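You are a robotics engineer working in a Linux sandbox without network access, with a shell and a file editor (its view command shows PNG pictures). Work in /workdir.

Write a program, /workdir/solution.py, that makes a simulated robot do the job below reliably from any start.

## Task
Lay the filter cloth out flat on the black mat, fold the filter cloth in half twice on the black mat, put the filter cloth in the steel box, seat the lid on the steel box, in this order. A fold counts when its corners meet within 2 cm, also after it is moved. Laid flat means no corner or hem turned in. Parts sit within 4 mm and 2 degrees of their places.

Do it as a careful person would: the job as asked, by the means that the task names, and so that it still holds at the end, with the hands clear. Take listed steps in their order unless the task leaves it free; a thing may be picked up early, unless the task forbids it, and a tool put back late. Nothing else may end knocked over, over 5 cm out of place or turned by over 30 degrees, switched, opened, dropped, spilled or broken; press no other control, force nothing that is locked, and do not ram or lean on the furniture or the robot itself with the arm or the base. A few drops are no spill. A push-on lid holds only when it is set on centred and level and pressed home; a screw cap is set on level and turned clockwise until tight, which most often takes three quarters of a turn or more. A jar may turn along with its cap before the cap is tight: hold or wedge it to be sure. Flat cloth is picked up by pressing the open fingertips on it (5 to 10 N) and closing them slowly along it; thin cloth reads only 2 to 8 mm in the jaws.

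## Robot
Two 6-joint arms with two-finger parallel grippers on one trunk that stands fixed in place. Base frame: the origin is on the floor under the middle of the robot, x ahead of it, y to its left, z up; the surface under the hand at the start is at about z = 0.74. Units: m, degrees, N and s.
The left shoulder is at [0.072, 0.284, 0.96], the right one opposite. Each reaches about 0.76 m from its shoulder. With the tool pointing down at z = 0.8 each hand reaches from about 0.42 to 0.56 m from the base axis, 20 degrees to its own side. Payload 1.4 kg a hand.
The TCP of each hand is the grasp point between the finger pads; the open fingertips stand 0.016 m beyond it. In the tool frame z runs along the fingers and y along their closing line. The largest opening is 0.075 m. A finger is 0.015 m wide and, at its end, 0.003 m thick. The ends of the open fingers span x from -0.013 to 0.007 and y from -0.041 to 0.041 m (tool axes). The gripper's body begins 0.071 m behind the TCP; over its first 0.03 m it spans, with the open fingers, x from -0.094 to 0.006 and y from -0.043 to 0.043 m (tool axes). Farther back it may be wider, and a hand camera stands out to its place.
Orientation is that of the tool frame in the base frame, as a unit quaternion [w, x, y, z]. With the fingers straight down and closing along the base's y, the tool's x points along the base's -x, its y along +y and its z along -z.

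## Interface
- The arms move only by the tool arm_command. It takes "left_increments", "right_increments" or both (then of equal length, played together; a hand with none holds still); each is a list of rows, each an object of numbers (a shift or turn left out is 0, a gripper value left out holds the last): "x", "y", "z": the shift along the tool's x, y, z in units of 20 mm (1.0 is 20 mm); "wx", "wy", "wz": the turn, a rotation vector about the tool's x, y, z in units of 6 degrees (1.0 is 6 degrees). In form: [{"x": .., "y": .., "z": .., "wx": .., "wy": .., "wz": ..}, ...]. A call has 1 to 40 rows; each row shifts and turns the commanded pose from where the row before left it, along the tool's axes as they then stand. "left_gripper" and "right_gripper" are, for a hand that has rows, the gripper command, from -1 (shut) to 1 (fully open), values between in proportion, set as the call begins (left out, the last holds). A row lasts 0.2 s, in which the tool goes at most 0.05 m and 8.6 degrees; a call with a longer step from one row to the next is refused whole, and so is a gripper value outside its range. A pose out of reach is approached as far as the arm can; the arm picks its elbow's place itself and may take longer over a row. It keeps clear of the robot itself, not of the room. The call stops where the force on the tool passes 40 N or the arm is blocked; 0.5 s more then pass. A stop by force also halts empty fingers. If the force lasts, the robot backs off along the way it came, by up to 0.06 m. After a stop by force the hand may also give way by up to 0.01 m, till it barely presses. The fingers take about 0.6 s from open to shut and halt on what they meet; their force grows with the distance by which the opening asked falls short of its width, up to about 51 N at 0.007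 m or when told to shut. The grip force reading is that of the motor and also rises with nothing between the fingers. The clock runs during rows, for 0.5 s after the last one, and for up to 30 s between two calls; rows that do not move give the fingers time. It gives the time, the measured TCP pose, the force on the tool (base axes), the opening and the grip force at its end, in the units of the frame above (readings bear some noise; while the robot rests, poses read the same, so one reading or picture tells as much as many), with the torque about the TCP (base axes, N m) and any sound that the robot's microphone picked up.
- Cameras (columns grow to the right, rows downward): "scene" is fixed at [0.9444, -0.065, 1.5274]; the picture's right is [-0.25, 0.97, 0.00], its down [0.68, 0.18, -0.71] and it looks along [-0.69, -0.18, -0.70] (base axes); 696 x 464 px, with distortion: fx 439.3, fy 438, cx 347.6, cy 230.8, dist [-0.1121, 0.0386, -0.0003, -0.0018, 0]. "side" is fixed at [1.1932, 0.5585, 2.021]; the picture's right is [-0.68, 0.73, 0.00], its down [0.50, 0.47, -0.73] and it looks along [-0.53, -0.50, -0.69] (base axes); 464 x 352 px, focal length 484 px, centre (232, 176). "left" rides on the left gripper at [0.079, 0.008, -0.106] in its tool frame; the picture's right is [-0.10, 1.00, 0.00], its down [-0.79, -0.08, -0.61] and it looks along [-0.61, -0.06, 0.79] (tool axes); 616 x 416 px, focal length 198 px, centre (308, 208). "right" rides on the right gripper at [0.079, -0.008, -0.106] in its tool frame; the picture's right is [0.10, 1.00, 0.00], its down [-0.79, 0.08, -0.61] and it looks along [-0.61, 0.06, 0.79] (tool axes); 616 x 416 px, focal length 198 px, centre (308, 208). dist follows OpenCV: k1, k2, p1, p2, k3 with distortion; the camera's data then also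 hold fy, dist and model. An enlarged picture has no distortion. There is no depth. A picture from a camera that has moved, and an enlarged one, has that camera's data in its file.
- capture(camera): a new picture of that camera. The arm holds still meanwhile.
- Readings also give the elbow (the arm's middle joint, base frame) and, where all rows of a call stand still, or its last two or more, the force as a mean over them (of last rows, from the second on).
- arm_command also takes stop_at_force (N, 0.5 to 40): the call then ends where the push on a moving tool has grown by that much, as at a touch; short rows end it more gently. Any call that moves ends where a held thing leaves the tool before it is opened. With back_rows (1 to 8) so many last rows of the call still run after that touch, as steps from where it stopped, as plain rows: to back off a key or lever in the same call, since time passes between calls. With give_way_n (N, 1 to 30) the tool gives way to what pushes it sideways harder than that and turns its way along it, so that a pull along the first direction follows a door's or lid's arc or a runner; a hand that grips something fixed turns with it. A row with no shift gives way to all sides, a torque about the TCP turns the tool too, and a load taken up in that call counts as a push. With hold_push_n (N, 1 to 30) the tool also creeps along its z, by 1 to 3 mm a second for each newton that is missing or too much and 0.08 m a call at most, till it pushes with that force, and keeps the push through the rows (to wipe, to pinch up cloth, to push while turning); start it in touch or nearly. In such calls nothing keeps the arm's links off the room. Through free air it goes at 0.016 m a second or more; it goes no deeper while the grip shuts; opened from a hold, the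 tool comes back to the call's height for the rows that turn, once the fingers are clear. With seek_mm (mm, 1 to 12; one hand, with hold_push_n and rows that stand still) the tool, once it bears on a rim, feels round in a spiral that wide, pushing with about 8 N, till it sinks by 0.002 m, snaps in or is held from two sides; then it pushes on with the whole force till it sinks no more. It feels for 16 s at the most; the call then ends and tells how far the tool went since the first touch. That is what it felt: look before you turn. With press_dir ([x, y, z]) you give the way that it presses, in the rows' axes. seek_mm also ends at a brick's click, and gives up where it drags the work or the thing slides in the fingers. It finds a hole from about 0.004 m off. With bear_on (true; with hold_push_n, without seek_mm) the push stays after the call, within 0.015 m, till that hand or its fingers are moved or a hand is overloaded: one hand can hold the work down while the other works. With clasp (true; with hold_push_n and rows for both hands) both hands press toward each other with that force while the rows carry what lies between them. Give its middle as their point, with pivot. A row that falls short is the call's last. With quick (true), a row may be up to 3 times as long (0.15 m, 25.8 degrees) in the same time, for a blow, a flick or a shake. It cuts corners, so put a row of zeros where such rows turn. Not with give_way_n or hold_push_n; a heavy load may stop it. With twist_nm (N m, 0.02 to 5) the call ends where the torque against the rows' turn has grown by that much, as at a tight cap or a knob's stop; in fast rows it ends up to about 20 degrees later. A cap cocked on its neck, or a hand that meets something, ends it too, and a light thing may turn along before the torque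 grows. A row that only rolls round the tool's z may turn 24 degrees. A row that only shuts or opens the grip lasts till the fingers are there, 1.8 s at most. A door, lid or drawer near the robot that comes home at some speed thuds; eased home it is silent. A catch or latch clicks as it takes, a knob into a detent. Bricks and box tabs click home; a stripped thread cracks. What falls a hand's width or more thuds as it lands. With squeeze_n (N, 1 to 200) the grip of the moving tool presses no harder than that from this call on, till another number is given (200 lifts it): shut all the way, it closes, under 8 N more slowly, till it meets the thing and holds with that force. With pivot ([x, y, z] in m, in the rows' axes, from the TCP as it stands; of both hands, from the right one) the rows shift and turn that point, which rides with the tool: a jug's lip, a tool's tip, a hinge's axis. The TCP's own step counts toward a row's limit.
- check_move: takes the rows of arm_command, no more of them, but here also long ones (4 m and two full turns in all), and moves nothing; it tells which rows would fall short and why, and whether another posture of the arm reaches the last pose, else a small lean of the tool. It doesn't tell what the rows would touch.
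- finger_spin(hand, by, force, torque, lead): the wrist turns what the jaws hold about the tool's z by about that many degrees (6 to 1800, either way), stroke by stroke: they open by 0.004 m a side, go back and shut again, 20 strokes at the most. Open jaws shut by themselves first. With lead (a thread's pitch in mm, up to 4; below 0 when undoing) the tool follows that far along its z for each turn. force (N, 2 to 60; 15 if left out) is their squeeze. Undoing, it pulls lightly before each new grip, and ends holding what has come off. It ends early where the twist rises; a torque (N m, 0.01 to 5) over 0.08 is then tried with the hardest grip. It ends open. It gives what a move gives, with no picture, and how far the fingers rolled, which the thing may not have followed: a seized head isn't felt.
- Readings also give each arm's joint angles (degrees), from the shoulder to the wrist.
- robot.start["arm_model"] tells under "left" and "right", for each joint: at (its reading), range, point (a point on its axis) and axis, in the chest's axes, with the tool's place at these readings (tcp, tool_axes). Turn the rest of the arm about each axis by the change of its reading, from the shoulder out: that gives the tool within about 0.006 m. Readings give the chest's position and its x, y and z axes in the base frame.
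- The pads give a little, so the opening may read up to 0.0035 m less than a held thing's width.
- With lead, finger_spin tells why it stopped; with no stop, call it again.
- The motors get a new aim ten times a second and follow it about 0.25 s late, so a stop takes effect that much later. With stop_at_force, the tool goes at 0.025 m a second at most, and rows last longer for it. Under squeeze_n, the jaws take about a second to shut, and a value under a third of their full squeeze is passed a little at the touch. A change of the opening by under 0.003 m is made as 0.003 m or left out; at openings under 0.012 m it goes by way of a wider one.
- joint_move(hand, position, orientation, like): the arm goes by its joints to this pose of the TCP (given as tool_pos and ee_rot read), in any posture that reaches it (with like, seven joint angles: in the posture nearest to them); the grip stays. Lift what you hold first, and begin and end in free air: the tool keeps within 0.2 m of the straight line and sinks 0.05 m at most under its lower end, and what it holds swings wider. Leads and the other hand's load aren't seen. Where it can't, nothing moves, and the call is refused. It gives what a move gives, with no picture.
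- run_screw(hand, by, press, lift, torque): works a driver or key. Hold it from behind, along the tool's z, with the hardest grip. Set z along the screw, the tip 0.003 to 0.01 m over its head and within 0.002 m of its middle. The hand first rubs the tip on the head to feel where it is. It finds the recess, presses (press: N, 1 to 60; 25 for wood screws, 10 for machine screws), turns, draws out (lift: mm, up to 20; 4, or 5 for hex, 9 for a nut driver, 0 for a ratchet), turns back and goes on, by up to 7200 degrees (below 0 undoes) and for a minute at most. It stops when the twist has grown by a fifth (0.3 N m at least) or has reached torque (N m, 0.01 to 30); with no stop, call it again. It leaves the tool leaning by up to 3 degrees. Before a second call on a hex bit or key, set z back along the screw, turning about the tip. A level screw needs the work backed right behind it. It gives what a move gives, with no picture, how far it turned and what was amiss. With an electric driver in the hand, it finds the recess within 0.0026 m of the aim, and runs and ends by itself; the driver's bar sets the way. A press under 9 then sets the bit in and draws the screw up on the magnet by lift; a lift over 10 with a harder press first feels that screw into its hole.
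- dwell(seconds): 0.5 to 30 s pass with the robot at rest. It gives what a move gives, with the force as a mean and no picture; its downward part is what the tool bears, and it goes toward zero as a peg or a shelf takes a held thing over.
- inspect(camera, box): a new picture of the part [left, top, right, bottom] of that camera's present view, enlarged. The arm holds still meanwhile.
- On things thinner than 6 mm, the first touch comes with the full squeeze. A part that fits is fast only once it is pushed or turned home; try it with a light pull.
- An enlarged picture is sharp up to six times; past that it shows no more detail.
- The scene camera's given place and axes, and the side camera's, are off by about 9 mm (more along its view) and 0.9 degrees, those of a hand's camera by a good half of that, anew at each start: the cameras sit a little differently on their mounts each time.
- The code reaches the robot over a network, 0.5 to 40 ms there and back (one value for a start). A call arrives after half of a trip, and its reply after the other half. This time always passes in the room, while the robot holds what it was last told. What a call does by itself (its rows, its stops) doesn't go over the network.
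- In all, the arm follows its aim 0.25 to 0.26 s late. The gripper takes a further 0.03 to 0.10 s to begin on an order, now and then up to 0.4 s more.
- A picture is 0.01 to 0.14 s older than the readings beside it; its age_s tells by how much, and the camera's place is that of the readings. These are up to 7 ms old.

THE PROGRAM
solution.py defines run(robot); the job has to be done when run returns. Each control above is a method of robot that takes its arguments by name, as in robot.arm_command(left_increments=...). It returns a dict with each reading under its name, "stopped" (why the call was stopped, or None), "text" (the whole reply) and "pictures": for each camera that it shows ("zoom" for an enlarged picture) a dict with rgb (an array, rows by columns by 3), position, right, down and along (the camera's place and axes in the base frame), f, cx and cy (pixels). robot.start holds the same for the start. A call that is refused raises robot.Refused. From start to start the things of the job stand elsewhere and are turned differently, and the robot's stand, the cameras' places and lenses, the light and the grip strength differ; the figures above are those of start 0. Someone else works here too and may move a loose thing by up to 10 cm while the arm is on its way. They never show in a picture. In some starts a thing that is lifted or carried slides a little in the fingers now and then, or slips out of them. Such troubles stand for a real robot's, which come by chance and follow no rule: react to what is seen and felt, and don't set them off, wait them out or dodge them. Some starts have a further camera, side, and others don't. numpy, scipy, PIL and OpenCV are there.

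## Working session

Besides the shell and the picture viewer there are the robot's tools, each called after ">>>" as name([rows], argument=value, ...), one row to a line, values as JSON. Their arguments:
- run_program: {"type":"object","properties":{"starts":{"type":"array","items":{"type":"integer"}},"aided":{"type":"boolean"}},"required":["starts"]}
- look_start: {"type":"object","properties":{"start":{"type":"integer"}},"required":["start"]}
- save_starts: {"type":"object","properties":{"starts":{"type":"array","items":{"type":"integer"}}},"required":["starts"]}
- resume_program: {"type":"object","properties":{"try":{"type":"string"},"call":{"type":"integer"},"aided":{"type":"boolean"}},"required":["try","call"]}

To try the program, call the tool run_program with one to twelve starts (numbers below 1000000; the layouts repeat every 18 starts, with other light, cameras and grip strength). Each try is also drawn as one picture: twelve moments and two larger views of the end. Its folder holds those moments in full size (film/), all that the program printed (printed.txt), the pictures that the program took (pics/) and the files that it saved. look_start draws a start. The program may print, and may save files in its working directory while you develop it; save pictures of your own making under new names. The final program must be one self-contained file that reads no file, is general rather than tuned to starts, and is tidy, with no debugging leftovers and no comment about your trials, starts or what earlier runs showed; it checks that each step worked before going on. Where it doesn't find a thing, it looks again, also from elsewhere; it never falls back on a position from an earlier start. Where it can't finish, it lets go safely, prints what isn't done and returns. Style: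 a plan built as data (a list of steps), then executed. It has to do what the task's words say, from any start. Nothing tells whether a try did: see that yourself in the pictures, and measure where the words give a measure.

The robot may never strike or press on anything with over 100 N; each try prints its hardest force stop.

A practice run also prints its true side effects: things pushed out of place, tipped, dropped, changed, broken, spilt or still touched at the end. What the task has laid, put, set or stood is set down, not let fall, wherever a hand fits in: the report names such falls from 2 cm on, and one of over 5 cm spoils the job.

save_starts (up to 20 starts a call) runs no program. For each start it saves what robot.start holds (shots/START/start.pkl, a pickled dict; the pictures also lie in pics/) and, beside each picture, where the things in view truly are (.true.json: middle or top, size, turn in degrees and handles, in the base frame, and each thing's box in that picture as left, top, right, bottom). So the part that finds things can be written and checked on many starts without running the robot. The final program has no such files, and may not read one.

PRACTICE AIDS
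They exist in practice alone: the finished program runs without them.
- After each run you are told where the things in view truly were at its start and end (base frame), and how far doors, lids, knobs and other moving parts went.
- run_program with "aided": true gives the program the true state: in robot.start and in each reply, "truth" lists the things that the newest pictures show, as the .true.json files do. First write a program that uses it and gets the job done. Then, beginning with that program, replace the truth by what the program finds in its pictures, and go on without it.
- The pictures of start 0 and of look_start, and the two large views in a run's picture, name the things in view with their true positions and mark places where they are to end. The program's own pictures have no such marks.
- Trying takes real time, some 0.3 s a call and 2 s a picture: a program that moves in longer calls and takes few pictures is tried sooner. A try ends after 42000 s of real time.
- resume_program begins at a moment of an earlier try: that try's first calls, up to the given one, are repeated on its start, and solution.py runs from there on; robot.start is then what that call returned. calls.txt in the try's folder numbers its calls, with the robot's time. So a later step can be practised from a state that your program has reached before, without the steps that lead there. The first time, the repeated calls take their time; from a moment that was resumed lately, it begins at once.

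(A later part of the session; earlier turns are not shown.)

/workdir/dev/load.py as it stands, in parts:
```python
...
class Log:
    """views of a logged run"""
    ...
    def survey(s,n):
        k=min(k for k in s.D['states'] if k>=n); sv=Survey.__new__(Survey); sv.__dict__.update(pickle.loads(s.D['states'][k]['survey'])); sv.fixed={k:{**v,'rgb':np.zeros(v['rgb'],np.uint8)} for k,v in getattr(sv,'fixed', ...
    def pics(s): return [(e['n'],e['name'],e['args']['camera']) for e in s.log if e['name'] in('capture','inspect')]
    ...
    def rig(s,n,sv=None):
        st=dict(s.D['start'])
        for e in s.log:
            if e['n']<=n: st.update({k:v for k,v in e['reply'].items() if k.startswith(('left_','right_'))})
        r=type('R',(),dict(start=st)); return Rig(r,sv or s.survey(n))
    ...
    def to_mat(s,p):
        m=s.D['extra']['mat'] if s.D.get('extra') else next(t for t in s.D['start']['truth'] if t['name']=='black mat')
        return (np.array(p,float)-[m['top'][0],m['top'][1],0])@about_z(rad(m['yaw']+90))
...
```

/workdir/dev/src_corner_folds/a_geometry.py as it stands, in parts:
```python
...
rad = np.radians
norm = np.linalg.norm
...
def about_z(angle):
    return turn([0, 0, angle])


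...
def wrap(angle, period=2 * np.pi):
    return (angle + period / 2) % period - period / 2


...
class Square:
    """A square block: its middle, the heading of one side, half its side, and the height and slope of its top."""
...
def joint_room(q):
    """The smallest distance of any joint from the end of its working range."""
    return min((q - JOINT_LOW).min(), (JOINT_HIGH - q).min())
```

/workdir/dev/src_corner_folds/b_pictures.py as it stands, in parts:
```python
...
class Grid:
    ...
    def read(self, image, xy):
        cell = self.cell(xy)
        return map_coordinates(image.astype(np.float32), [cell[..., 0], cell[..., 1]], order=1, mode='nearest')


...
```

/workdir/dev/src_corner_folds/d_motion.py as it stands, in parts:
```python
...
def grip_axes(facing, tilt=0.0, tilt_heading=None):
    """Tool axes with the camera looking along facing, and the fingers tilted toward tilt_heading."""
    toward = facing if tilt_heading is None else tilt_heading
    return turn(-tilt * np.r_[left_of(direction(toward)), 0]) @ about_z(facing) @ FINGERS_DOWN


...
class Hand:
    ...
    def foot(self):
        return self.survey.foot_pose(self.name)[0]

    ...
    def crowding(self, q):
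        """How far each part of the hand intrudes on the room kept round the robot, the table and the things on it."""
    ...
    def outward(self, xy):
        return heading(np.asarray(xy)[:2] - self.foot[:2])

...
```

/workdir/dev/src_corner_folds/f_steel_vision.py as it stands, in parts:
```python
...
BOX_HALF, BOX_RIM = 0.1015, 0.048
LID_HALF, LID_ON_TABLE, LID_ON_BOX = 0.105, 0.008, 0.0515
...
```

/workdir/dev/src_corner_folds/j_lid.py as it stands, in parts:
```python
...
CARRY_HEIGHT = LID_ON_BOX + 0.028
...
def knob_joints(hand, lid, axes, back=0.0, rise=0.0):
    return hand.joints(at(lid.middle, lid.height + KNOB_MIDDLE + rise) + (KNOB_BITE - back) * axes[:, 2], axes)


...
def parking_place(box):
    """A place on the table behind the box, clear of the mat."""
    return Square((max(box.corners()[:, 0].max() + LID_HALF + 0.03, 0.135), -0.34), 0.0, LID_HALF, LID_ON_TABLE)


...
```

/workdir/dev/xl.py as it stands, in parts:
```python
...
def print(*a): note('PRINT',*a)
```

```bash
cd /workdir; cat dev/harness.py dev/xl.py dev/dry.py dev/build.py dev/x12.py dev/cond.py
```

```text
# ================= dev harness
import pickle, time, base64, zlib, builtins
np.set_printoptions(precision=3, suppress=True, linewidth=200)
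def pack(sv):
    d = dict(sv.__dict__); d['fixed'] = {k: {**v, 'rgb': v['rgb'].shape} for k, v in d['fixed'].items()}
    return pickle.dumps(d)
def unpack(b):
    sv = Survey.__new__(Survey); sv.__dict__.update(pickle.loads(b))
    sv.fixed = {k: {**v, 'rgb': np.zeros(v['rgb'], np.uint8)} for k, v in sv.fixed.items()}
    return sv
class Spy:
    def __init__(s, robot, n=0):
        s.robot, s.start, s.Refused, s.n, s.log, s.rig, s.extra, s.truth, s.t = robot, robot.start, robot.Refused, n, [], None, None, robot.start.get('truth'), 0
        s.states = {}
    def __getattr__(s, name):
        f = getattr(s.robot, name)
        def g(**k):
            if s.rig is not None:
                s.states[s.n] = dict(survey=pack(s.rig.survey), hands=[dict(aim=s.aims[i], goal=h.goal, load=s.loads[i], opening=h.opening) for i, h in enumerate(s.rig.hands)])
            r = f(**k); s.n += 1; s.t = r.get('time_s', s.t)
            if s.rig is not None: s.aims = [h.aim.copy() for h in s.rig.hands]; s.loads = [h.load.copy() for h in s.rig.hands]
            if r.get('truth'): s.truth = r['truth']
            s.log.append(dict(n=s.n, name=name, args=k, reply=dict(r), x=None if s.rig is None else s.rig.survey.x.copy(), aims=getattr(s, 'aims', None)))
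            if name == 'arm_command':
                odd = [l for l in r['text'].split('\n') if not l.startswith(('left_', 'right_', 'chest', 'time_s', 'truth', 'stops so far')) and 'joints allow' not in l]
                if odd: note('!!', ' '.join(odd)[:130])
            return r
        return g
    def attach(s, rig):
        s.rig = rig; s.aims = [h.aim.copy() for h in rig.hands]; s.loads = [h.load.copy() for h in rig.hands]
    def thing(s, name):
        return next((t for t in s.truth if t['name'] == name), None)
    def save(s):
        if s.rig is not None:
            s.states[s.n] = dict(survey=pack(s.rig.survey), hands=[dict(aim=h.aim, goal=h.goal, load=h.load, opening=h.opening) for h in s.rig.hands])
        for e in s.log:
            for p in e['reply'].get('pictures', {}).values():
                if not isinstance(p['rgb'], bytes): p['rgb'] = cv2.imencode('.jpg', p['rgb'][:, :, ::-1], [cv2.IMWRITE_JPEG_QUALITY, 97, cv2.IMWRITE_JPEG_SAMPLING_FACTOR, cv2.IMWRITE_JPEG_SAMPLING_FACTOR_444])[1].tobytes()
        pickle.dump(dict(log=s.log, states=s.states, start=s.start, extra=dict(mat=s.mat, more=s.extra)), open('log.pkl', 'wb'))
def dev_rig(robot):
    if RESUME is None:
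        spy = Spy(robot); survey = start_survey(spy); rig = Rig(spy, survey); spy.attach(rig)
        spy.mat = spy.thing('black mat') if spy.truth else None
        return spy, rig, False
    R = pickle.loads(zlib.decompress(base64.b64decode(RESUME)))
    def off(r): return abs(r[2]['time_s'] - robot.start.get('time_s', r[2]['time_s'])) + norm(np.subtract(r[2]['right_tool_pos'], robot.start.get('right_tool_pos', r[2]['right_tool_pos'])))
    n, st, start = min(R, key=off)
    spy = Spy(robot, n); survey = unpack(st['survey'])
    spy.start = {**start, **{k: v for k, v in robot.start.items()}, 'truth': start['truth']}; spy.mat = start.get('mat'); spy.truth = start['truth']
    rig = Rig(spy, survey)
    for h, d in zip(rig.hands, st['hands']): h.__dict__.update(d)
    spy.attach(rig)
    return spy, rig, True
def to_mat(spy, p):
    m = spy.mat; p = np.array(p, float)
    return (p - [m['top'][0], m['top'][1], 0]) @ about_z(rad(m['yaw'] + 90))
SPY = []
def note(*a):
    with open('notes.txt', 'a') as f: builtins.print(f'[{SPY[0].n} {SPY[0].t:.0f}s]' if SPY else '', *[(x * 1e3).round().astype(int).tolist() if isinstance(x, np.ndarray) else f'{x:.3f}' if isinstance(x, float) else x for x in a], file=f)
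def say(spy, *a): note(*a)
def stage(tag, scoops=None, margin=None):
    spy = SPY[0]; rig = spy.rig; n0 = spy.n
    if scoops:
        if margin: rig.fixed_views([s.hand.tip for s in scoops], margin)
        elif spy.truth: [spy.inspect(camera=s.hand.name,box=[238,140,378,234]) for s in scoops]
    T = next((t for e in spy.log[::-1][:(spy.n - n0 if scoops else 7)] for t in e['reply'].get('truth') or [] if t['name'] == 'filter cloth'), None)
    if T is None: return note('==', tag, *[f'w{s.hand.width * 1e4:.0f}' for s in scoops or []])
    C = to_mat(spy, T['own_corners'])
    if not scoops: return note('==', tag, 'open', T['lies_open'], 'top', T['top_z'], C - [0, 0, MAT_Z], 'D', np.sort([norm(C[i] - C[j]) for i in range(4) for j in range(i)]))
    out = []
    for s in scoops:
        t, A = s.hand.pose(); k = np.argsort(norm(C - t, axis=1))[:s.layers]
        out += [f'{s.hand.name[0]} w{s.hand.width * 1e4:.0f} z{(t[2] - MAT_Z) * 1e3:.0f} pinch {(s.pinch - s.xy) @ s.inward * 1e3:.0f} tool', (C[k] - t) @ A]
    note('  ', tag, *out)
def run(robot):
    spy, rig, resumed = dev_rig(robot); SPY[:] = [spy]
    try: experiment(spy, rig, resumed)
    except Exception:
        import traceback; note(traceback.format_exc())
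    spy.save()
LIDS=np.array([[0.263, -0.644], [0.659, -0.388], [0.683, -0.403], [0.705, -0.352], [0.706, -0.343], [0.647, -0.348], [0.618, -0.231], [0.623, -0.29], [0.678, -0.251], [0.73, -0.211], [0.639, -0.254], [0.581, -0.254], [0.667, -0.355], [0.643, -0.302], [0.608, -0.395], [0.644, -0.39], [0.686, -0.363], [0.642, -0.254]])
def layout(spy):
    t=spy.thing('steel lid'); return int(norm(LIDS-t['centre'][:2],axis=1).argmin())
def last_truth(spy,name):
    return next((t for e in spy.log[::-1] for t in e['reply'].get('truth') or [] if t['name']==name),None) or next(t for t in spy.start['truth'] if t['name']==name)
def true_square(spy,name,half=.103,height=.048):
    t=last_truth(spy,name); return Square(to_mat(spy,t['centre']),rad(t['yaw']-spy.mat['yaw']),half,height)
VARIANT=dict(wide=.03,long=.035,fill=.8,corner=1)
def fresh_truth(name):
    spy=SPY[0]
    for cam in (None,'scene','left','right'):
        if cam: spy.capture(camera=cam)
        for e in spy.log[::-1]:
            if e['name'] not in('capture','inspect'): break
            t=next((t for t in e['reply'].get('truth') or [] if t['name']==name),None)
            if t: return t
    return last_truth(spy,name)
def dq(s,T): return 'None' if s is None else f'{((s.middle-T.middle)*1e3).round(1)} {np.degrees(wrap(s.yaw-T.yaw,np.pi/2)):.1f}d z{(s.height-T.height)*1e3:.1f} sl{np.degrees(s.slope).round(1)}'
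def true_lid():
    spy=SPY[0]; t=fresh_truth('steel lid'); s=Square(to_mat(spy,t['centre']),rad(t['yaw']-spy.mat['yaw']),.105,t['centre'][2]-.801+.0515); s.t=t; return s
def stage_lid(tag,a,b=None,aim=None):
    spy=SPY[0]
    if not spy.truth: return note('  ',tag,a.middle,None if b is None else dq(b,a))
    T=true_lid(); B=true_square(spy,'steel box'); B.height=.0515
    note('  ',tag,'| true-box',dq(T,B).split(' sl')[0],'tilt',T.t['tilt'],'| thought',dq(a,T),*(['| aim',aim-B.middle,'box',B.middle] if aim is not None else ['| seen',dq(b,T)]))
def stage_box(tag,b):
    if SPY[0].truth: note('  ',tag,dq(b,true_square(SPY[0],'steel box')))
    else: note('  ',tag,b and b.middle)
def stage_things(job):
    spy=SPY[0]
    if not spy.truth: return note('   things',job.lid.middle,job.lid.height,job.box.middle)
    L=true_lid(); B=true_square(spy,'steel box')
    if max(norm(job.lid.middle-L.middle),norm(job.box.middle-B.middle),abs(job.lid.height-L.height))>.003 or not job.lid.half: note('   THINGS lid',dq(job.lid,L),job.lid.half,'box',dq(job.box,B))
def print(*a): note('PRINT',*a)
# dry.py layout.. : kinematic dry run of the cloth steps with scripted outlines
exec(open('/workdir/dev/load.py').read())
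VERB='-v' in sys.argv
def note(*a):
    if VERB or a[0] in('fold plan','box plan','knob tilt','folded'): print('   ',*a)
def stage(*a): pass
stage_lid=stage_box=stage_things=stage
exec([l for l in open('/workdir/dev/xl.py') if l.startswith('VARIANT')][0])
_hl=open('/workdir/src/h_cloth_steps.py').read().replace('if norm(left.tip - right.tip) < span + 0.018:','if norm(left.tip - right.tip) > 0.29:'); exec(compile(_hl,'h','exec'))
class Kin:
    Refused=RuntimeError
    def __init__(s,start):
        s.start=start; s.t=0; s.least=.008; s.q={h:rad(np.array(start[h+'_joint angles'])[[0,1,3,4,5,6]]-[0,0,0,0,90,0])*JOINT_SIGNS[h] for h in HANDS}; s.c={h:q.copy() for h,q in s.q.items()}; s.w=dict.fromkeys(HANDS,.075); s.rig=None; s.worst={}
    def reply(s):
        r=dict(stopped=None,text='',time_s=s.t)
        for h in HANDS:
            r[h+'_joint angles']=np.insert(np.degrees(s.q[h]*JOINT_SIGNS[h])+[0,0,0,0,90,0],2,0); r[h+'_grip_width']=s.w[h]; r[h+'_wrist_force']=np.zeros(3)
        return r
    def arm_command(s,**k):
        n=len(k.get('left_increments') or k['right_increments']); assert 0<n<=40; s.t+=.2*n+.5
        import inspect; who='/'.join([f.function for f in inspect.stack(0) if f.function not in('arm_command','command','play','line','<module>')][:2])
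        for i in range(n):
            for h in HANDS:
                if h+'_increments' in k:
                    row=k[h+'_increments'][i]; tcp,A=chain(s.c[h])[3:]; d=.02*np.array([row[a] for a in 'xyz']); w=rad(6)*np.array([row[a] for a in('wx','wy','wz')]); assert norm(d)<=.05 and norm(w)<=rad(8.6)
                    s.c[h]=solve_chain(tcp+A@d,A@turn(w)); st=stiction(s.q[h]); s.q[h]=np.clip(s.q[h],s.c[h]-st,s.c[h]+st)
            if min(x.pose(s.q[x.name])[0][2] for x in s.rig.hands)<MAT_Z-.004: continue
            B=[x.balls(s.q[x.name]) for x in s.rig.hands]
            for key,v in [('arms',gap_between(*B))]+[('crowd'+x.name[0],-x.crowding(s.q[x.name]).max()) for x in s.rig.hands]+[(nm,min(t.gaps(b).min() for b in B)) for nm,t in s.rig.obstacles.items()]: s.worst[key]=min(s.worst.get(key,(9,'')),(v,who+(f' {[int(s.rig.obstacles[key].gaps(b).argmin()) for b in B]}' if key in s.rig.obstacles else f' {s.rig.hands[key[-1]=="r"].crowding(s.q[HANDS[key[-1]=="r"]]).argmax()}' if key[0]=='c' else '')+f' {np.degrees(s.q[HANDS[key!="crowdl"]]).round()}'))
        for h in HANDS:
            if h+'_gripper' in k: s.w[h]=max((k[h+'_gripper']+1)/2*.075,s.least)
        return s.reply()
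    def dwell(s,seconds): s.t+=seconds; return s.reply()
    def report(s,tag): print(f'  {tag} t={s.t:.0f}',{k:(round(float(v)*1e3),w) for k,(v,w) in s.worst.items() if v<(-.004 if k[0]=='c' else .012)}); s.worst={}
def poly(P):
    m=np.zeros(TABLE_GRID.xy.shape[:2],np.uint8); cv2.fillPoly(m,[np.int32(TABLE_GRID.cell(np.array(P))[:,::-1]*16)],1,shift=4); return Outline(m)
NOW=[None]
def cloth_outline(v): return NOW[0]
Rig.look=Rig.zoom=Rig.glance=lambda s,*a:None
Scoop.leaves_layer=lambda *a:False
Rig.fixed_views=lambda s,*a:[]
def make(n):
    st=pickle.load(open(f'/workdir/shots/{n}/start.pkl','rb')); T={t['name']:t for t in json.load(open(f'/workdir/shots/{n}/pics/000_scene.true.json'))['things']}; m=T['black mat']
    sv=Survey(st,np.array(m['top'][:2]),rad(m['yaw']+90)); r=Kin(st); rig=r.rig=Rig(r,sv)
    sq=lambda t,*a:Square((np.array(t['centre'])-m['top'])@about_z(rad(m['yaw']+90)),rad(t['yaw']-m['yaw']),*a)
    rig.obstacles.update(box=sq(T['steel box'],.103,.048),lid=sq(T['steel lid'],.105,.008),knob=sq(T['steel lid'],.014,.035))
    return r,rig
def rect(site,a,b,c,d): return poly([site.xy(a,c),site.xy(b,c),site.xy(b,d),site.xy(a,d)])
Rig.close_views=lambda s,*a:[]
def fit_lid(v,l): return l
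def fit_box(v,b): return b
def hide(v,l): return v
def rim_shows(*a): return False
Rig.look=Rig.zoom=Rig.glance=lambda s,*a:None
def _look(s,focus):
    s.rig.travel({hand: watch_pose(hand, focus) for hand in s.rig.hands}); s.cloth=NOW[0]; s.track([])
Job.look=_look
if __name__=='__main__':
  for n in [int(a) for a in sys.argv[1:] if a!='-v']:
    r,rig=make(n); job=Job(rig); site=job.site; h=.159; print(n,site.middle); t0=time.time(); job.box,job.lid=rig.obstacles['box'],rig.obstacles['lid']
    def go(f,o,tag,focus=MAT_FOCUS):
        if o is not None: job.cloth=NOW[0]=o
        try: f(job)
        except Failed as e: print('  FAILED',e)
        free_hands(job); job.look(focus); r.report(tag)
    job.look(MAT_FOCUS); r.report('start')
    if not lid_aside(job):
        r.least=.031; go(park_lid,None,'park'); job.lid=parking_place(job.box); job.look(MAT_FOCUS); r.least=.008; print('  aside',lid_aside(job))
    go(spread_cloth,poly([(-.07,.26),(-.2,.37),(-.08,.45),(.02,.36)]),'trail')
    job.misses=3; go(spread_cloth,poly(job.box.middle+np.array([(-.07,.07),(-.07,-.07),(.07,-.07),(.07,.07)])),'anywhere')
    for tag,o in (('tri',poly([(-.13,.28),(-.13,-.15),(.09,.07)])),('sq',rect(site,-h,h,-h,h))): go(spread_cloth,o,tag)
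    print('  flaw',flaw(o,site))
    go(fold_far_to_near,o,'fold1'); go(fold_sideways,rect(site,-h,0,-h,h),'fold2')
    for VARIANT['corner'] in (1,-1): go(box_cloth,rect(site,-h,0,-h,0) if job.open_corner[1]<0 else rect(site,-h,0,0,h),'box',STEEL_FOCUS)
    r.least=.031; go(seat_lid,None,'lid',STEEL_FOCUS); job.lid=Square(job.box.middle,job.box.yaw,LID_HALF,LID_ON_BOX); job.look(STEEL_FOCUS); print('  seated',seated(job)); r.report('check'); go(seat_lid,None,'relid',STEEL_FOCUS)
    print('  cpu',round(time.time()-t0))
# build.py exp.py [run_dir call]...  -> dev solution ; build.py final -> final solution
import sys,glob,pickle,base64,zlib
src=''.join(open(f).read() for f in sorted(glob.glob('/workdir/src/[a-y]_*.py')))
if sys.argv[1]=='final':
    out=''.join(l for l in (src+open('/workdir/src/z_run.py').read()).splitlines(True) if not l.lstrip().startswith(('note(','stage(','stage_')))
else:
    res=None
    if len(sys.argv)>2:
        R=[]
        for run,n in zip(sys.argv[2::2],map(int,sys.argv[3::2])):
            D=pickle.load(open(f'/workdir/runs/{run}/log.pkl','rb'))
            st={k:v for k,v in D['start'].items() if k not in('pictures','text')}; T={t['name']:t for t in st.get('truth') or []}
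            for e in D['log']:
                if e['n']<=n: st.update({k:v for k,v in e['reply'].items() if k not in('pictures','text')}); T.update({t['name']:t for t in e['reply'].get('truth') or []})
            st['truth']=list(T.values())
            if 'mat' not in st: st['mat']=next((t for t in D['start'].get('truth',[]) if t['name']=='black mat'),None)
            R.append((n,D['states'][n],st))
        res=base64.b64encode(zlib.compress(pickle.dumps(R))).decode()
    out=src+open('/workdir/dev/harness.py').read()+f'RESUME={res!r}\n'+open('/workdir/dev/xl.py').read()+open(sys.argv[1]).read()
compile(out,'s','exec');open('/workdir/solution.py','w').write(out)
def experiment(spy,rig,resumed):
    global TIME_LIMIT
    TIME_LIMIT=25
    n=layout(spy); VARIANT['corner']=1 if n in (1,4,7,9,11,12,14,17,3,6) else -1; note(n,VARIANT)
    learn_arms(rig); left=execute(Job(rig),PLAN); note('LEFT',[s.name for s in left])
import sys,re
for run in sys.argv[1:]:
    out=[]; 
    for l in open(f'/workdir/runs/{run}/notes.txt'):
        m=re.match(r'\[(\d+) (\d+)s\] (.*)',l)
        if not m: out.append(l.rstrip()[:100]); continue
        n,t,s=m.groups()
        if s.startswith('####'):
            w=s.split(); tag={'lay':'S','find':'F','make':'P','put':'BOX','seat':'LID'}.get(w[1],'F2' if 'again' in s else 'F1'); cur=f'{tag}@{n}'; out.append(cur)
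        elif s.startswith('== area'):
            o=re.search(r'open ([\d.]+)',s); D=re.search(r'D (\[.*\])',s)
            if o:
                D=eval(D.group(1)); out[-1]+=f'={float(o.group(1))*100:.0f}'+(f'{D[:2]}' if out[-1].startswith('F1') else f'{D}' if out[-1].startswith(('F2','BOX')) else '')
        elif s.startswith('PRINT'): out[-1]+='<'+s.split(': ')[-1][:28]+'>'
        elif 'aim failed' in s: out[-1]+='(aim)'
        elif s.startswith('!!') and 'out of reach' not in s: out[-1]+='{'+s[3:50]+'}'
        elif s.startswith('taut'): out[-1]+='h'
        elif s.strip().startswith('held'): out[-1]+='.'
    print(run[3:],' '.join(out).replace(', ',','))
```

```bash
cd /workdir; cat dev/x11.py; cat dev/load.py
```

```text
def experiment(spy,rig,resumed):
    global TIME_LIMIT
    TIME_LIMIT=430
    n=layout(spy); VARIANT['corner']=1 if n in (1,4,7,9,11,12,14,17,3,6) else -1; note(n,VARIANT)
    learn_arms(rig); left=execute(Job(rig),PLAN); note('LEFT',[s.name for s in left])
import sys,pickle,json,time,glob
for f in sorted(glob.glob('/workdir/src/[a-y]_*.py')): exec(compile(open(f).read(),f,'exec'))
np.set_printoptions(precision=3,suppress=True,linewidth=200)
class Log:
    """views of a logged run"""
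    def __init__(s,name):
        s.D=pickle.load(open(f'/workdir/runs/{name}/log.pkl','rb')); s.log=s.D['log']; s.by={e['n']:e for e in s.log}
    def survey(s,n):
        k=min(k for k in s.D['states'] if k>=n); sv=Survey.__new__(Survey); sv.__dict__.update(pickle.loads(s.D['states'][k]['survey'])); sv.fixed={k:{**v,'rgb':np.zeros(v['rgb'],np.uint8)} for k,v in getattr(sv,'fixed',{}).items()}; return sv
    def pics(s): return [(e['n'],e['name'],e['args']['camera']) for e in s.log if e['name'] in('capture','inspect')]
    def view(s,n,register=True):
        e=s.by[n]; cam=e['args']['camera']; p=dict(next(iter(e['reply']['pictures'].values())))
        p['rgb']=cv2.imdecode(np.frombuffer(p['rgb'],np.uint8),1)[:,:,::-1]
        sv=s.survey(n); v=sv.view(cam,p)
        if cam in HANDS and register:
            if e['name']=='capture': v.registered=sv.register(v)
            else:
                m=max(k for k,nm,c in s.pics() if k<n and nm=='capture' and c==cam); w=s.view(m); v.place,v.axes=w.place,w.axes
        v.hidden=s.rig(n,sv).hidden(v)
        return v
    def rig(s,n,sv=None):
        st=dict(s.D['start'])
        for e in s.log:
            if e['n']<=n: st.update({k:v for k,v in e['reply'].items() if k.startswith(('left_','right_'))})
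        r=type('R',(),dict(start=st)); return Rig(r,sv or s.survey(n))
    def looks(s):
        'groups of pictures taken without a move between'
        out=[];cur=[]
        for e in s.log:
            if e['name'] in('capture','inspect'): cur.append(e['n'])
            elif cur: out.append(cur);cur=[]
        return out+([cur] if cur else [])
    def rounds(s):
        return [ns for ns in s.looks() if s.by[ns[0]]['name']=='inspect' and s.by[ns[-1]]['name']=='capture' and len(ns)>=3]
    def corners(s,ns):
        T=next((t for t in map(s.truth,ns) if t),None); return None if T is None else s.to_mat(T['own_corners'])
    def truth(s,n,name='filter cloth'):
        T=s.by[n]['reply'].get('truth') or []; return next((t for t in T if t['name']==name),None)
    def to_mat(s,p):
        m=s.D['extra']['mat'] if s.D.get('extra') else next(t for t in s.D['start']['truth'] if t['name']=='black mat')
        return (np.array(p,float)-[m['top'][0],m['top'][1],0])@about_z(rad(m['yaw']+90))
def sheet(ims,cols,out='/workdir/dev/t.png',w=None):
    if w: ims=[cv2.resize(i,(w,int(round(w*i.shape[0]/i.shape[1]))),interpolation=cv2.INTER_AREA) for i in ims]
    H=max(i.shape[0] for i in ims); W=max(i.shape[1] for i in ims)
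    ims=[np.pad(i,((0,H-i.shape[0]),(0,W-i.shape[1]),(0,0))) for i in ims]
    while len(ims)%cols: ims.append(np.zeros_like(ims[0]))
    cv2.imwrite(out,np.vstack([np.hstack(ims[k:k+cols]) for k in range(0,len(ims),cols)])[:,:,::-1])
def top(v,o=None,C=None,low=(-.26,-.24),high=(.24,.46),cs=True):
    g=TABLE_GRID; im=np.ascontiguousarray(g.draw(v,v.rgb,MAT_Z+.001).astype(np.uint8))
    P=lambda p:tuple(int(round(k)) for k in g.cell(p)[::-1])
    if o is not None and len(o.points):
        cv2.polylines(im,[np.int32(np.round(g.cell(o.points)[:,::-1]))],True,(0,255,0),1)
        for c in (o.corners if cs else []):
            cv2.line(im,P(c.xy),P(c.xy+.02*c.inward),(0,255,255),1); cv2.putText(im,f'{c.doubt:.0f}',P(c.xy-.015*c.inward),0,.45,(255,255,0) if c.doubt<4 else (0,200,255))
    if C is not None:
        for i,p in enumerate(C): cv2.circle(im,P(p),4,(255,0,0),1)
    a,b=g.cell(low).astype(int),g.cell(high).astype(int)
    return np.ascontiguousarray(im[a[0]:b[0],a[1]:b[1]])
```

```bash
cd /workdir; python3 dev/cond.py 020_start1 020_start2 020_start3 020_start4 020_start5 020_start7 020_start8 020_start10 020_start12 020_start13 020_start14 020_start17; cat shots/1/pics/000_scene.true.json | head -120
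```

```text
_start1 F@12=28 S@26.=38 S@45.h=92 S@71.h=99 S@98.h=99 S@124.h=100 S@150.h=100 S@176.h=99 F1@202.=51[15,23] F2@226.=26[7,12,13,28,31,34] BOX@255.=28[12,25,31,39,55,61] LID@280<the box is not where it was>=28 LID@307=28
_start2 F@12=27 S@26.=33 S@45.h=71 S@71..h=100 F1@107{stopped in row 3 (left hand): the held thing le}..=52[16,45] F2@145.<a corner was lost on the way>=26[22,49,62,63,98,104] S@176.=21 S@195..=25 S@225.=20 S@244.=23 S@263.=43 S@282.h=70
_start3 F@12=27 P@26<the lid is out of reach>=27 P@33<the lid is out of reach>=27 P@40<the lid is out of reach>=27 P@47<the lid is out of reach>=27
_start4 F@12=27 S@26.=45 S@45.h=37 S@70.h=82 S@95.h=100 F1@123..=54[22,38] F2@163.=30[35,52,56,138,160,173] BOX@190.=33[71,137,147,156,200,278] S@215{stopped in row 3 (right hand): the force on the}..=26 S@247.=27 S@269.h=60
_start5 F@12=29 S@26.=47 S@48.h=67 S@74.h=98 S@99.{stopped in row 5 (right hand): the force on the}.{stopped in row 8 (right hand): the held thing l}.=93 S@152.h=99 S@182...=98 S@230.h=99 F1@255...<the corners cannot be taken>=99[315,315] F1@301...<the corners cannot be taken>=96[293,301]
_start7 F@12=30 S@26.=30 S@45.h=60 S@70.h=80 S@97.h=81 S@122.=41 S@141.h=50 S@169.h=98 F1@194.=52[9,24] S@220.h=51 S@244.=33 S@263.h=57 S@289.h=97
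_start8 F@12=28 S@26.=45 S@45.h=87 S@72.h=87 S@97.h=98 F1@127..=51[10,27] S@166.=24 S@185.=26 S@204.=27 S@223.=38 S@242.h=79 S@269.h=98 F1@295..=50[14,23]
_start10 F@12=27 S@26.=37 S@45.h=54 S@72.h=68 S@99.h=77 S@127.=33 S@146..{stopped in row 9 (right hand): the held thing l}.{stopped in row 14 (right hand): the arm was blo}=35 S@194=35 S@208...=36 S@261.h=73 S@288{stopped in row 14 (right hand): the arm was blo}=73 S@298.h=98 F1@325.=50[14,20]
_start12 F@12=28 S@26.=42 S@45.h=80 S@71.h=94 S@96.h=99 F1@122..=50[9,19] F2@157.=28[5,39,40,42,45,78] BOX@183{stopped in row 11 (right hand): the force on th}.{stopped in row 10 (right hand): the force on th}.=28[5,39,40,42,45,79] BOX@226.{stopped in row 10 (right hand): the force on th}.=28[5,38,39,43,46,79] BOX@269{stopped in row 11 (right hand): the force on th}.=28[5,38,39,43,46,79] BOX@294{stopped in row 11 (right hand): the force on th}.{stopped in row 10 (right hand): the force on th}.=28[5,38,39,43,46,79]
_start13 F@12=25 S@26.=33 S@45.h=44 S@72.h=49 S@98.h=81 S@123.=56 S@142.h=71 S@167.h=98 S@194.h=98 F1@219.=52[18,23] F2@245.=28[22,35,53,182,194,211] BOX@271.=23[46,58,99,147,162,195] LID@296=23
_start14 F@12=29 S@26.=46 S@45.h=65 S@70.h=98 S@95{stopped in row 3 (left hand): the held thing le}...h=100 S@148..h=99 S@190..h=98 F1@226.=50[14,20] F2@249.=27[7,23,28,184,187,209] BOX@276{stopped in row 4 (right hand): the held thing l}...<the folded cloth cannot be t>=28[7,25,31,181,186,210]
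_start17 F@12=29 S@26.=42 S@45.=35 S@64.h=59 S@90.h=99 F1@116...<the corners cannot be taken>=98[294,301] S@162.h=99 S@187...=98 S@231.h=99 F1@256.=53[21,28] F2@282.=29[24,27,41,139,151,158] BOX@308.=21[36,39,67,68,74,89]
{"time_s": 0.0, "things": [{"name": "filter cloth", "centre": [0.336, 0.196, 0.759], "corners": [[0.354, 0.059, 0.743], [0.436, 0.235, 0.744], [0.277, 0.264, 0.764], [0.212, 0.218, 0.752]], "top_z": 0.804, "own_corners": [[0.384, 0.274, 0.742], [0.355, 0.116, 0.743], [0.354, 0.059, 0.743], [0.232, 0.208, 0.741]], "lies_open": 0.28, "box": [292, 297, 400, 366]}, {"name": "black mat", "top": [0.43, -0.07, 0.742], "size": [0.4, 0.43], "yaw": -90.0}, {"name": "cloth box", "top": [0.33, -0.387, 0.744], "size": [0.2, 0.2], "yaw": -90.0}, {"name": "steel lid", "centre": [0.659, -0.388, 0.757], "size": [0.21, 0.21, 0.034], "yaw": -176.0, "tilt": 0, "foot_top_z": [0.74, 0.774], "box": [261, 169, 348, 209]}, {"name": "steel box", "centre": [0.33, -0.387, 0.765], "size": [0.206, 0.206, 0.05], "yaw": -90.0, "tilt": 0, "foot_top_z": [0.74, 0.79], "box": [367, 176, 449, 232]}]}
```

```bash
cd /workdir; cat src/j_lid.py; cat runs/020_start3/notes.txt | head -30
```

```text
# ---------------------------------------------------------------- the lid

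LID_WEIGHT = 4.0
KNOB_BITE = 0.012
KNOB_WIDTHS = (0.024, 0.036)
CARRY_HEIGHT = LID_ON_BOX + 0.028
SEATING_SHY = 0.004


def overhead_pose(hand, square, quarter):
    """A pose from which the hand's camera looks down on the square; the gripper hides one side of it."""
    way = hand.outward(square.middle)
    facing = way + quarter * np.pi / 2 + wrap(square.yaw - way, np.pi / 2)
    axes = grip_axes(facing, rad(20), facing - rad(120) if quarter else way)
    camera = at(square.middle, square.height + 0.39)
    return hand.reach(camera + axes @ (TCP_TO_TIP - hand.survey.mount[hand.name][0]), axes)


def knob_joints(hand, lid, axes, back=0.0, rise=0.0):
    return hand.joints(at(lid.middle, lid.height + KNOB_MIDDLE + rise) + (KNOB_BITE - back) * axes[:, 2], axes)


def knob_axes(hand, lid, goals):
    """The most upright axes with which the hand holds the knob both here and at the goals."""
    for intrusion in (0.0, 0.006, 0.012):
        for tilt in rad(np.arange(0, 53, 2)):
            for swing in rad([0, 15, -15, 30, -30]):
                axes = grip_axes(hand.outward(lid.middle) + swing, tilt)
                poses = (knob_joints(hand, place, about_z(wrap(place.yaw - lid.yaw, np.pi / 2)) @ axes, rise=rise)
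                         for place in [lid] + goals for rise in (0.004, CARRY_HEIGHT - place.height))
                if all(hand.can_take(q, intrusion) for q in poses):
                    return axes
    raise Failed('the lid is out of reach')


class Carried:
    """The lid in a hand, as it was last seen."""

    def __init__(self, hand, lid):
        self.hand = hand
        self.fix(lid)

    def fix(self, lid):
        tip, axes = self.hand.pose()
        level = turn(np.r_[left_of(lid.slope), 0])
        self.lid = lid
        self.offset, self.axes = level @ (tip - at(lid.middle, lid.height)), level @ axes

    def joints(self, xy, height, yaw):
        turned = about_z(wrap(yaw - self.lid.yaw, np.pi / 2))
        return self.hand.joints(at(xy, height) + turned @ self.offset, turned @ self.axes)

    def expected(self):
        """Where the lid is now, if it has not slid."""
        tip, axes = self.hand.pose()
        turned = axes @ self.axes.T
        middle = tip - turned @ self.offset
        return Square(middle, self.lid.yaw + heading(turned[:, 0]), LID_HALF, middle[2] - MAT_Z, -turned[:2, 2])

    def held(self):
        return KNOB_WIDTHS[0] < self.hand.width < KNOB_WIDTHS[1]

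    def move(self, rig, stops, speed, **extras):
        went = rig.line({self.hand: [self.joints(*stop) for stop in stops]}, speed, **extras)
        if not went or not self.held():
            raise Failed('the lid met something' if self.held() else 'the lid is not in the hand')

    def look(self, views):
        """Learn from these pictures how the lid has slid in the hand."""
        lid = self.expected()
        near = 2.0 * (norm(SEARCH_GRID.xy - lid.middle, axis=-1) < 0.025)
        seen = fit_lid(views, lid) or fit_lid(views, search_square(
            views, LID_HALF, lid.height, lid.yaw + rad(np.arange(-15, 16, 3)), near)[0])
        stage_lid('carried', lid, seen)
        self.fix(seen or lid)
        return self.expected()

    def set_down(self, rig, place):
        """Carry the lid to this place on the table, lower it and let it go."""
        now = self.expected()
        self.move(rig, [(now.middle, CARRY_HEIGHT, now.yaw), (place.middle, CARRY_HEIGHT, place.yaw),
                        (place.middle, LID_ON_TABLE + 0.015, place.yaw)], 0.12)
        self.move(rig, [(place.middle, LID_ON_TABLE, place.yaw)], 0.03)
        leave_knob(rig)


def take_lid(job, goals):
    """Grip the knob and lift the lid clear of the box's rim."""
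    rig, hand, lid = job.rig, job.rig.right, job.lid
    for name in ('lid', 'knob', 'box') if lid.height > BOX_RIM - 0.01 else ('lid', 'knob'):
        rig.obstacles.pop(name, None)
    axes, rise = knob_axes(hand, lid, goals), 0.0 if lid.half else 0.004
    note('knob tilt', round(np.degrees(np.arccos(-axes[2, 2]))))
    rig.travel({hand: knob_joints(hand, lid, axes, 0.05, 0.03), rig.left: watch_pose(rig.left, goals[0].middle)},
               openings={hand: 0.065})
    if lid.half:
        lid = fit_lid(rig.close_views([rig.left], [at(lid.middle, lid.height)], 0.15) + [rig.glance(hand)], lid)
        stage_lid('before grip', job.lid, lid)
        if lid is None:
            raise Failed('the lid is no longer where it was')
    if not rig.line({hand: [knob_joints(hand, lid, axes, back, rise + 0.1 * back) for back in (0.03, 0)]}, speed=0.07):
        raise Failed('the fingers met the lid')
    rig.settle([hand], 0.002)
    rig.grip({hand: 0.0}, rows=4, squeeze_n=200)
    closing = unit(axes[:2, 1])
    middle = lid.middle + ((hand.tip[:2] - lid.middle) @ closing) * closing
    job.carried = carried = Carried(hand, Square(middle, lid.yaw, LID_HALF, lid.height))
    carried.move(rig, [(middle, lid.height + 0.002, lid.yaw)], 0.05)
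    hand.burden = LID_WEIGHT
    carried.move(rig, [(middle, lid.height + 0.015, lid.yaw), (middle, CARRY_HEIGHT + 6 * rise, lid.yaw)], 0.1)
    return carried


def leave_knob(rig):
    hand = rig.right
    hand.burden = 0.0
    rig.play({hand: [hand.q]})
    rig.grip({hand: 0.06}, rows=3)
    tip, axes = hand.pose()
    rig.line({hand: [hand.reach(tip - 0.035 * axes[:, 2] + 0.03 * UP, axes, hand.q)]}, speed=0.12)


def parking_place(box):
    """A place on the table behind the box, clear of the mat."""
    return Square((max(box.corners()[:, 0].max() + LID_HALF + 0.03, 0.135), -0.34), 0.0, LID_HALF, LID_ON_TABLE)


def lid_aside(job):
    site = Square(job.site.middle, heading(job.site.ahead), CLOTH_SIDE / 2)
    corners = job.lid.corners()
    return site.outside(np.linspace(corners, np.roll(corners, 1, 0), 20)).min() > 0.022


def park_lid(job):
    place = parking_place(job.box)
    take_lid(job, [place]).set_down(job.rig, place)


def bring_over_box(job, carried, beside):
    """Measure the box with the lid held beside it, and carry the lid over it; again if the box moves meanwhile."""
    rig, last = job.rig, None
    for _ in range(3):
        carried.move(rig, [(beside.middle, CARRY_HEIGHT, beside.yaw)], 0.15)
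        views = rig.close_views([rig.left], [at(job.box.middle, BOX_RIM), at(beside.middle, BOX_RIM)], 0.19)
        lid = carried.look(views)
        box = fit_box(hide(views, lid), job.box) or find_box(views, lid)
        stage_box('beside', box)
        if box is None:
            break
        job.box = box
        carried.move(rig, [(box.middle, CARRY_HEIGHT, box.yaw)], 0.12)
        views = rig.close_views([rig.left], [at(box.middle, BOX_RIM)], 0.15)
        under = fit_box(hide(views, carried.look(views)), box)
        stage_box('under lid', under)
        if any(other and norm(other.middle - box.middle) < most for other, most in ((under, 0.012), (last, 0.003))):
            return box
        last = box
    raise Failed('the box is not where it was')


def seat_lid(job):
    """Set the lid down a little short of its place, and draw it on until its lip drops in."""
    rig, hand, box = job.rig, job.rig.right, job.box
    beside = Square(box.middle + [0.19, 0], box.yaw, LID_HALF, CARRY_HEIGHT)
    carried = take_lid(job, [Square(box.middle, box.yaw, LID_HALF, LID_ON_BOX), beside])
    box = bring_over_box(job, carried, beside)
    onward = direction(box.yaw + rad((-135, -45, 135, 45)[job.tries[seat_lid] % 4]))
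    aim = box.middle - SEATING_SHY * onward
    carried.move(rig, [(aim, LID_ON_BOX + 0.013, box.yaw)], 0.05, rows=3)
    rig.settle([hand], 0.0012, 3)
    carried.move(rig, [(aim, LID_ON_BOX + 0.002, box.yaw)], 0.02)
    hand.burden = 0.0
    rig.play({hand: [hand.q] * 2}, squeeze_n=6)
    stage_lid('unloaded', carried.expected(), None, aim)
    start = hand.q.copy()
    for force in (2.5, 3.5, 4.2, 5, 6):
        rig.play({hand: [start] * 3}, loads={hand: hand.bearing(np.r_[force * onward, 0])})
        stage_lid(f'drawn {force}', carried.expected(), None, aim)
        if (hand.tip - hand.pose(start)[0])[:2] @ onward > 0.012:
            break
    leave_knob(rig)


def seated(job):
    """Whether the lid lies level on the rim, and no part of the rim shows beside it from above."""
    rig, lid = job.rig, job.lid
    if not lid.half or lid.height < BOX_RIM or norm(lid.middle - job.box.middle) > 0.03:
        return False
    above = []
    for quarter in (0, 1):
        rig.travel({rig.right: overhead_pose(rig.right, lid, quarter)})
        above.append(rig.zoom(rig.look('right'), [at(lid.middle, lid.height)], 0.14))
    lid = fit_lid(rig.close_views([rig.left], [at(lid.middle, lid.height)], 0.14) + above, lid)
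    stage_lid('END', job.lid, lid)
    return (lid is not None and lid.height < LID_ON_BOX + 0.0018 and norm(lid.slope) < rad(0.85)
            and not any([rim_shows(view, lid) for view in above]))
[0 0s] 3 {'wide': 0.03, 'long': 0.035, 'fill': 0.8, 'corner': 1}
[12 13s] #### find the box and the lid 1
[19 16s] knob [938, 938, 861, 455, 714, 761, 765]
[19 16s] box score 3.535
[26 22s] == area 0.0238 open 0.270 top 0.803 [[-60, 370, 1], [-39, 224, 0], [-82, 163, 1], [-156, 293, 2]] D [75, 123, 136, 148, 150, 208]
[26 22s] #### make room for the cloth 1
[26 22s] PRINT make room for the cloth: the lid is out of reach
[33 25s] == area 0.0238 open 0.270 top 0.803 [[-60, 370, 1], [-39, 224, 0], [-82, 163, 1], [-156, 293, 2]] D [75, 123, 136, 148, 150, 208]
[33 25s] #### make room for the cloth 2
[33 25s] PRINT make room for the cloth: the lid is out of reach
[40 27s] == area 0.0238 open 0.270 top 0.803 [[-60, 370, 1], [-39, 224, 0], [-82, 163, 1], [-156, 293, 2]] D [75, 123, 136, 148, 150, 208]
[40 27s] #### make room for the cloth 3
[40 27s] PRINT make room for the cloth: the lid is out of reach
[47 29s] == area 0.0238 open 0.270 top 0.803 [[-60, 370, 1], [-39, 224, 0], [-82, 163, 1], [-156, 293, 2]] D [75, 123, 136, 148, 150, 208]
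[47 29s] #### make room for the cloth 4
[47 29s] PRINT make room for the cloth: the lid is out of reach
[54 31s] == area 0.0237 open 0.270 top 0.803 [[-60, 370, 1], [-39, 224, 0], [-82, 163, 1], [-156, 293, 2]] D [75, 123, 136, 148, 150, 208]
[54 31s] LEFT ['make room for the cloth', 'lay the cloth out flat', 'fold the cloth in half', 'fold the cloth in half again', 'put the cloth in the box', 'seat the lid on the box']
```

```bash
cd /workdir; cat > dev/an38.py <<'E'
exec(open('/workdir/dev/load.py').read())
def note(*a): pass
stage=stage_lid=stage_box=stage_things=note
L=Log('020_start3'); sv=L.survey(26); rig=L.rig(26,sv)
ns=[n for n,_,_ in L.pics() if 19<n<=26]; print(ns,[L.by[n]['args']['camera'] for n in ns])
T={t['name']:t for t in L.D['start']['truth']}; m=T['black mat']
sq=lambda t,*a:Square(L.to_mat(t['centre']),rad(t['yaw']-m['yaw']),*a)
box=sq(T['steel box'],.103,.048); lid=sq(T['steel lid'],.105,LID_ON_TABLE); print(lid.middle,np.degrees(lid.yaw),box.middle,LID_ON_TABLE)
rig.obstacles['box']=Square(box.middle, box.yaw, BOX_HALF + 0.0015, BOX_RIM)
place=parking_place(box); hand=rig.right; print(place.middle,hand.foot,norm(lid.middle-hand.foot[:2]),norm(place.middle-hand.foot[:2]))
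for tilt in range(30,60,2):
    axes=grip_axes(hand.outward(lid.middle),rad(tilt))
    qs=[knob_joints(hand,p,about_z(wrap(p.yaw-lid.yaw,np.pi/2))@axes,rise=r) for p in (lid,place) for r in (.004,CARRY_HEIGHT-p.height)]
    print(tilt,[(round(np.degrees(joint_room(q))),round(hand.crowding(q).max()*1e3)) for q in qs],np.degrees(qs[0]).round(),np.degrees(qs[2]).round())
E
python3 dev/an38.py
```

```text
[21, 22, 23, 24, 25, 26] ['left', 'right', 'scene', 'side', 'scene', 'side']
[ 0.175 -0.282] -28.0 [-0.1   -0.317] 0.008
[ 0.138 -0.34 ] [-0.469 -0.231  0.96 ] 0.6464939527347228 0.6172185677727304
30 [(-24, 0), (-29, 0), (-18, 0), (-23, 0)] [-5. 85.  2. 62.  1.  0.] [-13.  85.   8.  62.  18.  33.]
32 [(-20, 0), (-25, 0), (-15, 0), (-19, 0)] [-5. 86.  6. 56.  1.  0.] [-14.  85.  11.  56.  19.  33.]
34 [(-17, 0), (-21, 0), (-3, 1), (-16, 0)] [-5. 86.  9. 50.  1.  0.] [-14.  81.  23.  47.  20.  33.]
36 [(-13, 0), (-17, 0), (9, 6), (-13, 0)] [-5. 86. 13. 44.  1.  0.] [-14.  76.  35.  40.  21.  32.]
38 [(6, 0), (-13, 0), (16, 11), (5, 0)] [-5. 78. 32. 32.  1.  0.] [-15.  72.  42.  34.  23.  32.]
40 [(15, 0), (6, 0), (21, 16), (13, 0)] [-5. 74. 41. 25.  1.  0.] [-15.  70.  47.  29.  24.  32.]
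42 [(21, 2), (15, 0), (26, 21), (19, 0)] [-5. 71. 47. 19.  1.  0.] [-15.  68.  52.  25.  25.  31.]
44 [(27, 5), (22, 0), (30, 26), (24, 0)] [-5. 69. 53. 14.  1.  0.] [-16.  67.  56.  20.  26.  31.]
46 [(31, 6), (27, 0), (33, 31), (29, 0)] [-5. 67. 57.  9.  1.  0.] [-16.  66.  59.  16.  27.  30.]
48 [(35, 7), (32, 0), (37, 33), (33, 0)] [-5. 66. 61.  4.  1.  0.] [-16.  64.  63.  12.  29.  30.]
50 [(39, 8), (36, 0), (40, 33), (36, 0)] [-5. 65. 65. -0.  1.  0.] [-17.  64.  66.   8.  30.  29.]
52 [(42, 8), (40, 0), (43, 33), (40, 0)] [-5. 64. 68. -5.  1.  0.] [-17.  63.  69.   4.  31.  28.]
54 [(45, 8), (44, 0), (45, 33), (43, 0)] [-5. 63. 71. -9.  1.  0.] [-17.  62.  71.   0.  32.  27.]
56 [(48, 11), (47, 0), (47, 33), (46, 0)] [ -5.  63.  74. -13.   1.   0.] [-18.  62.  74.  -4.  33.  27.]
58 [(49, 16), (50, 0), (46, 33), (46, 0)] [ -5.  63.  76. -17.   1.   0.] [-18.  62.  76.  -8.  34.  26.]
```

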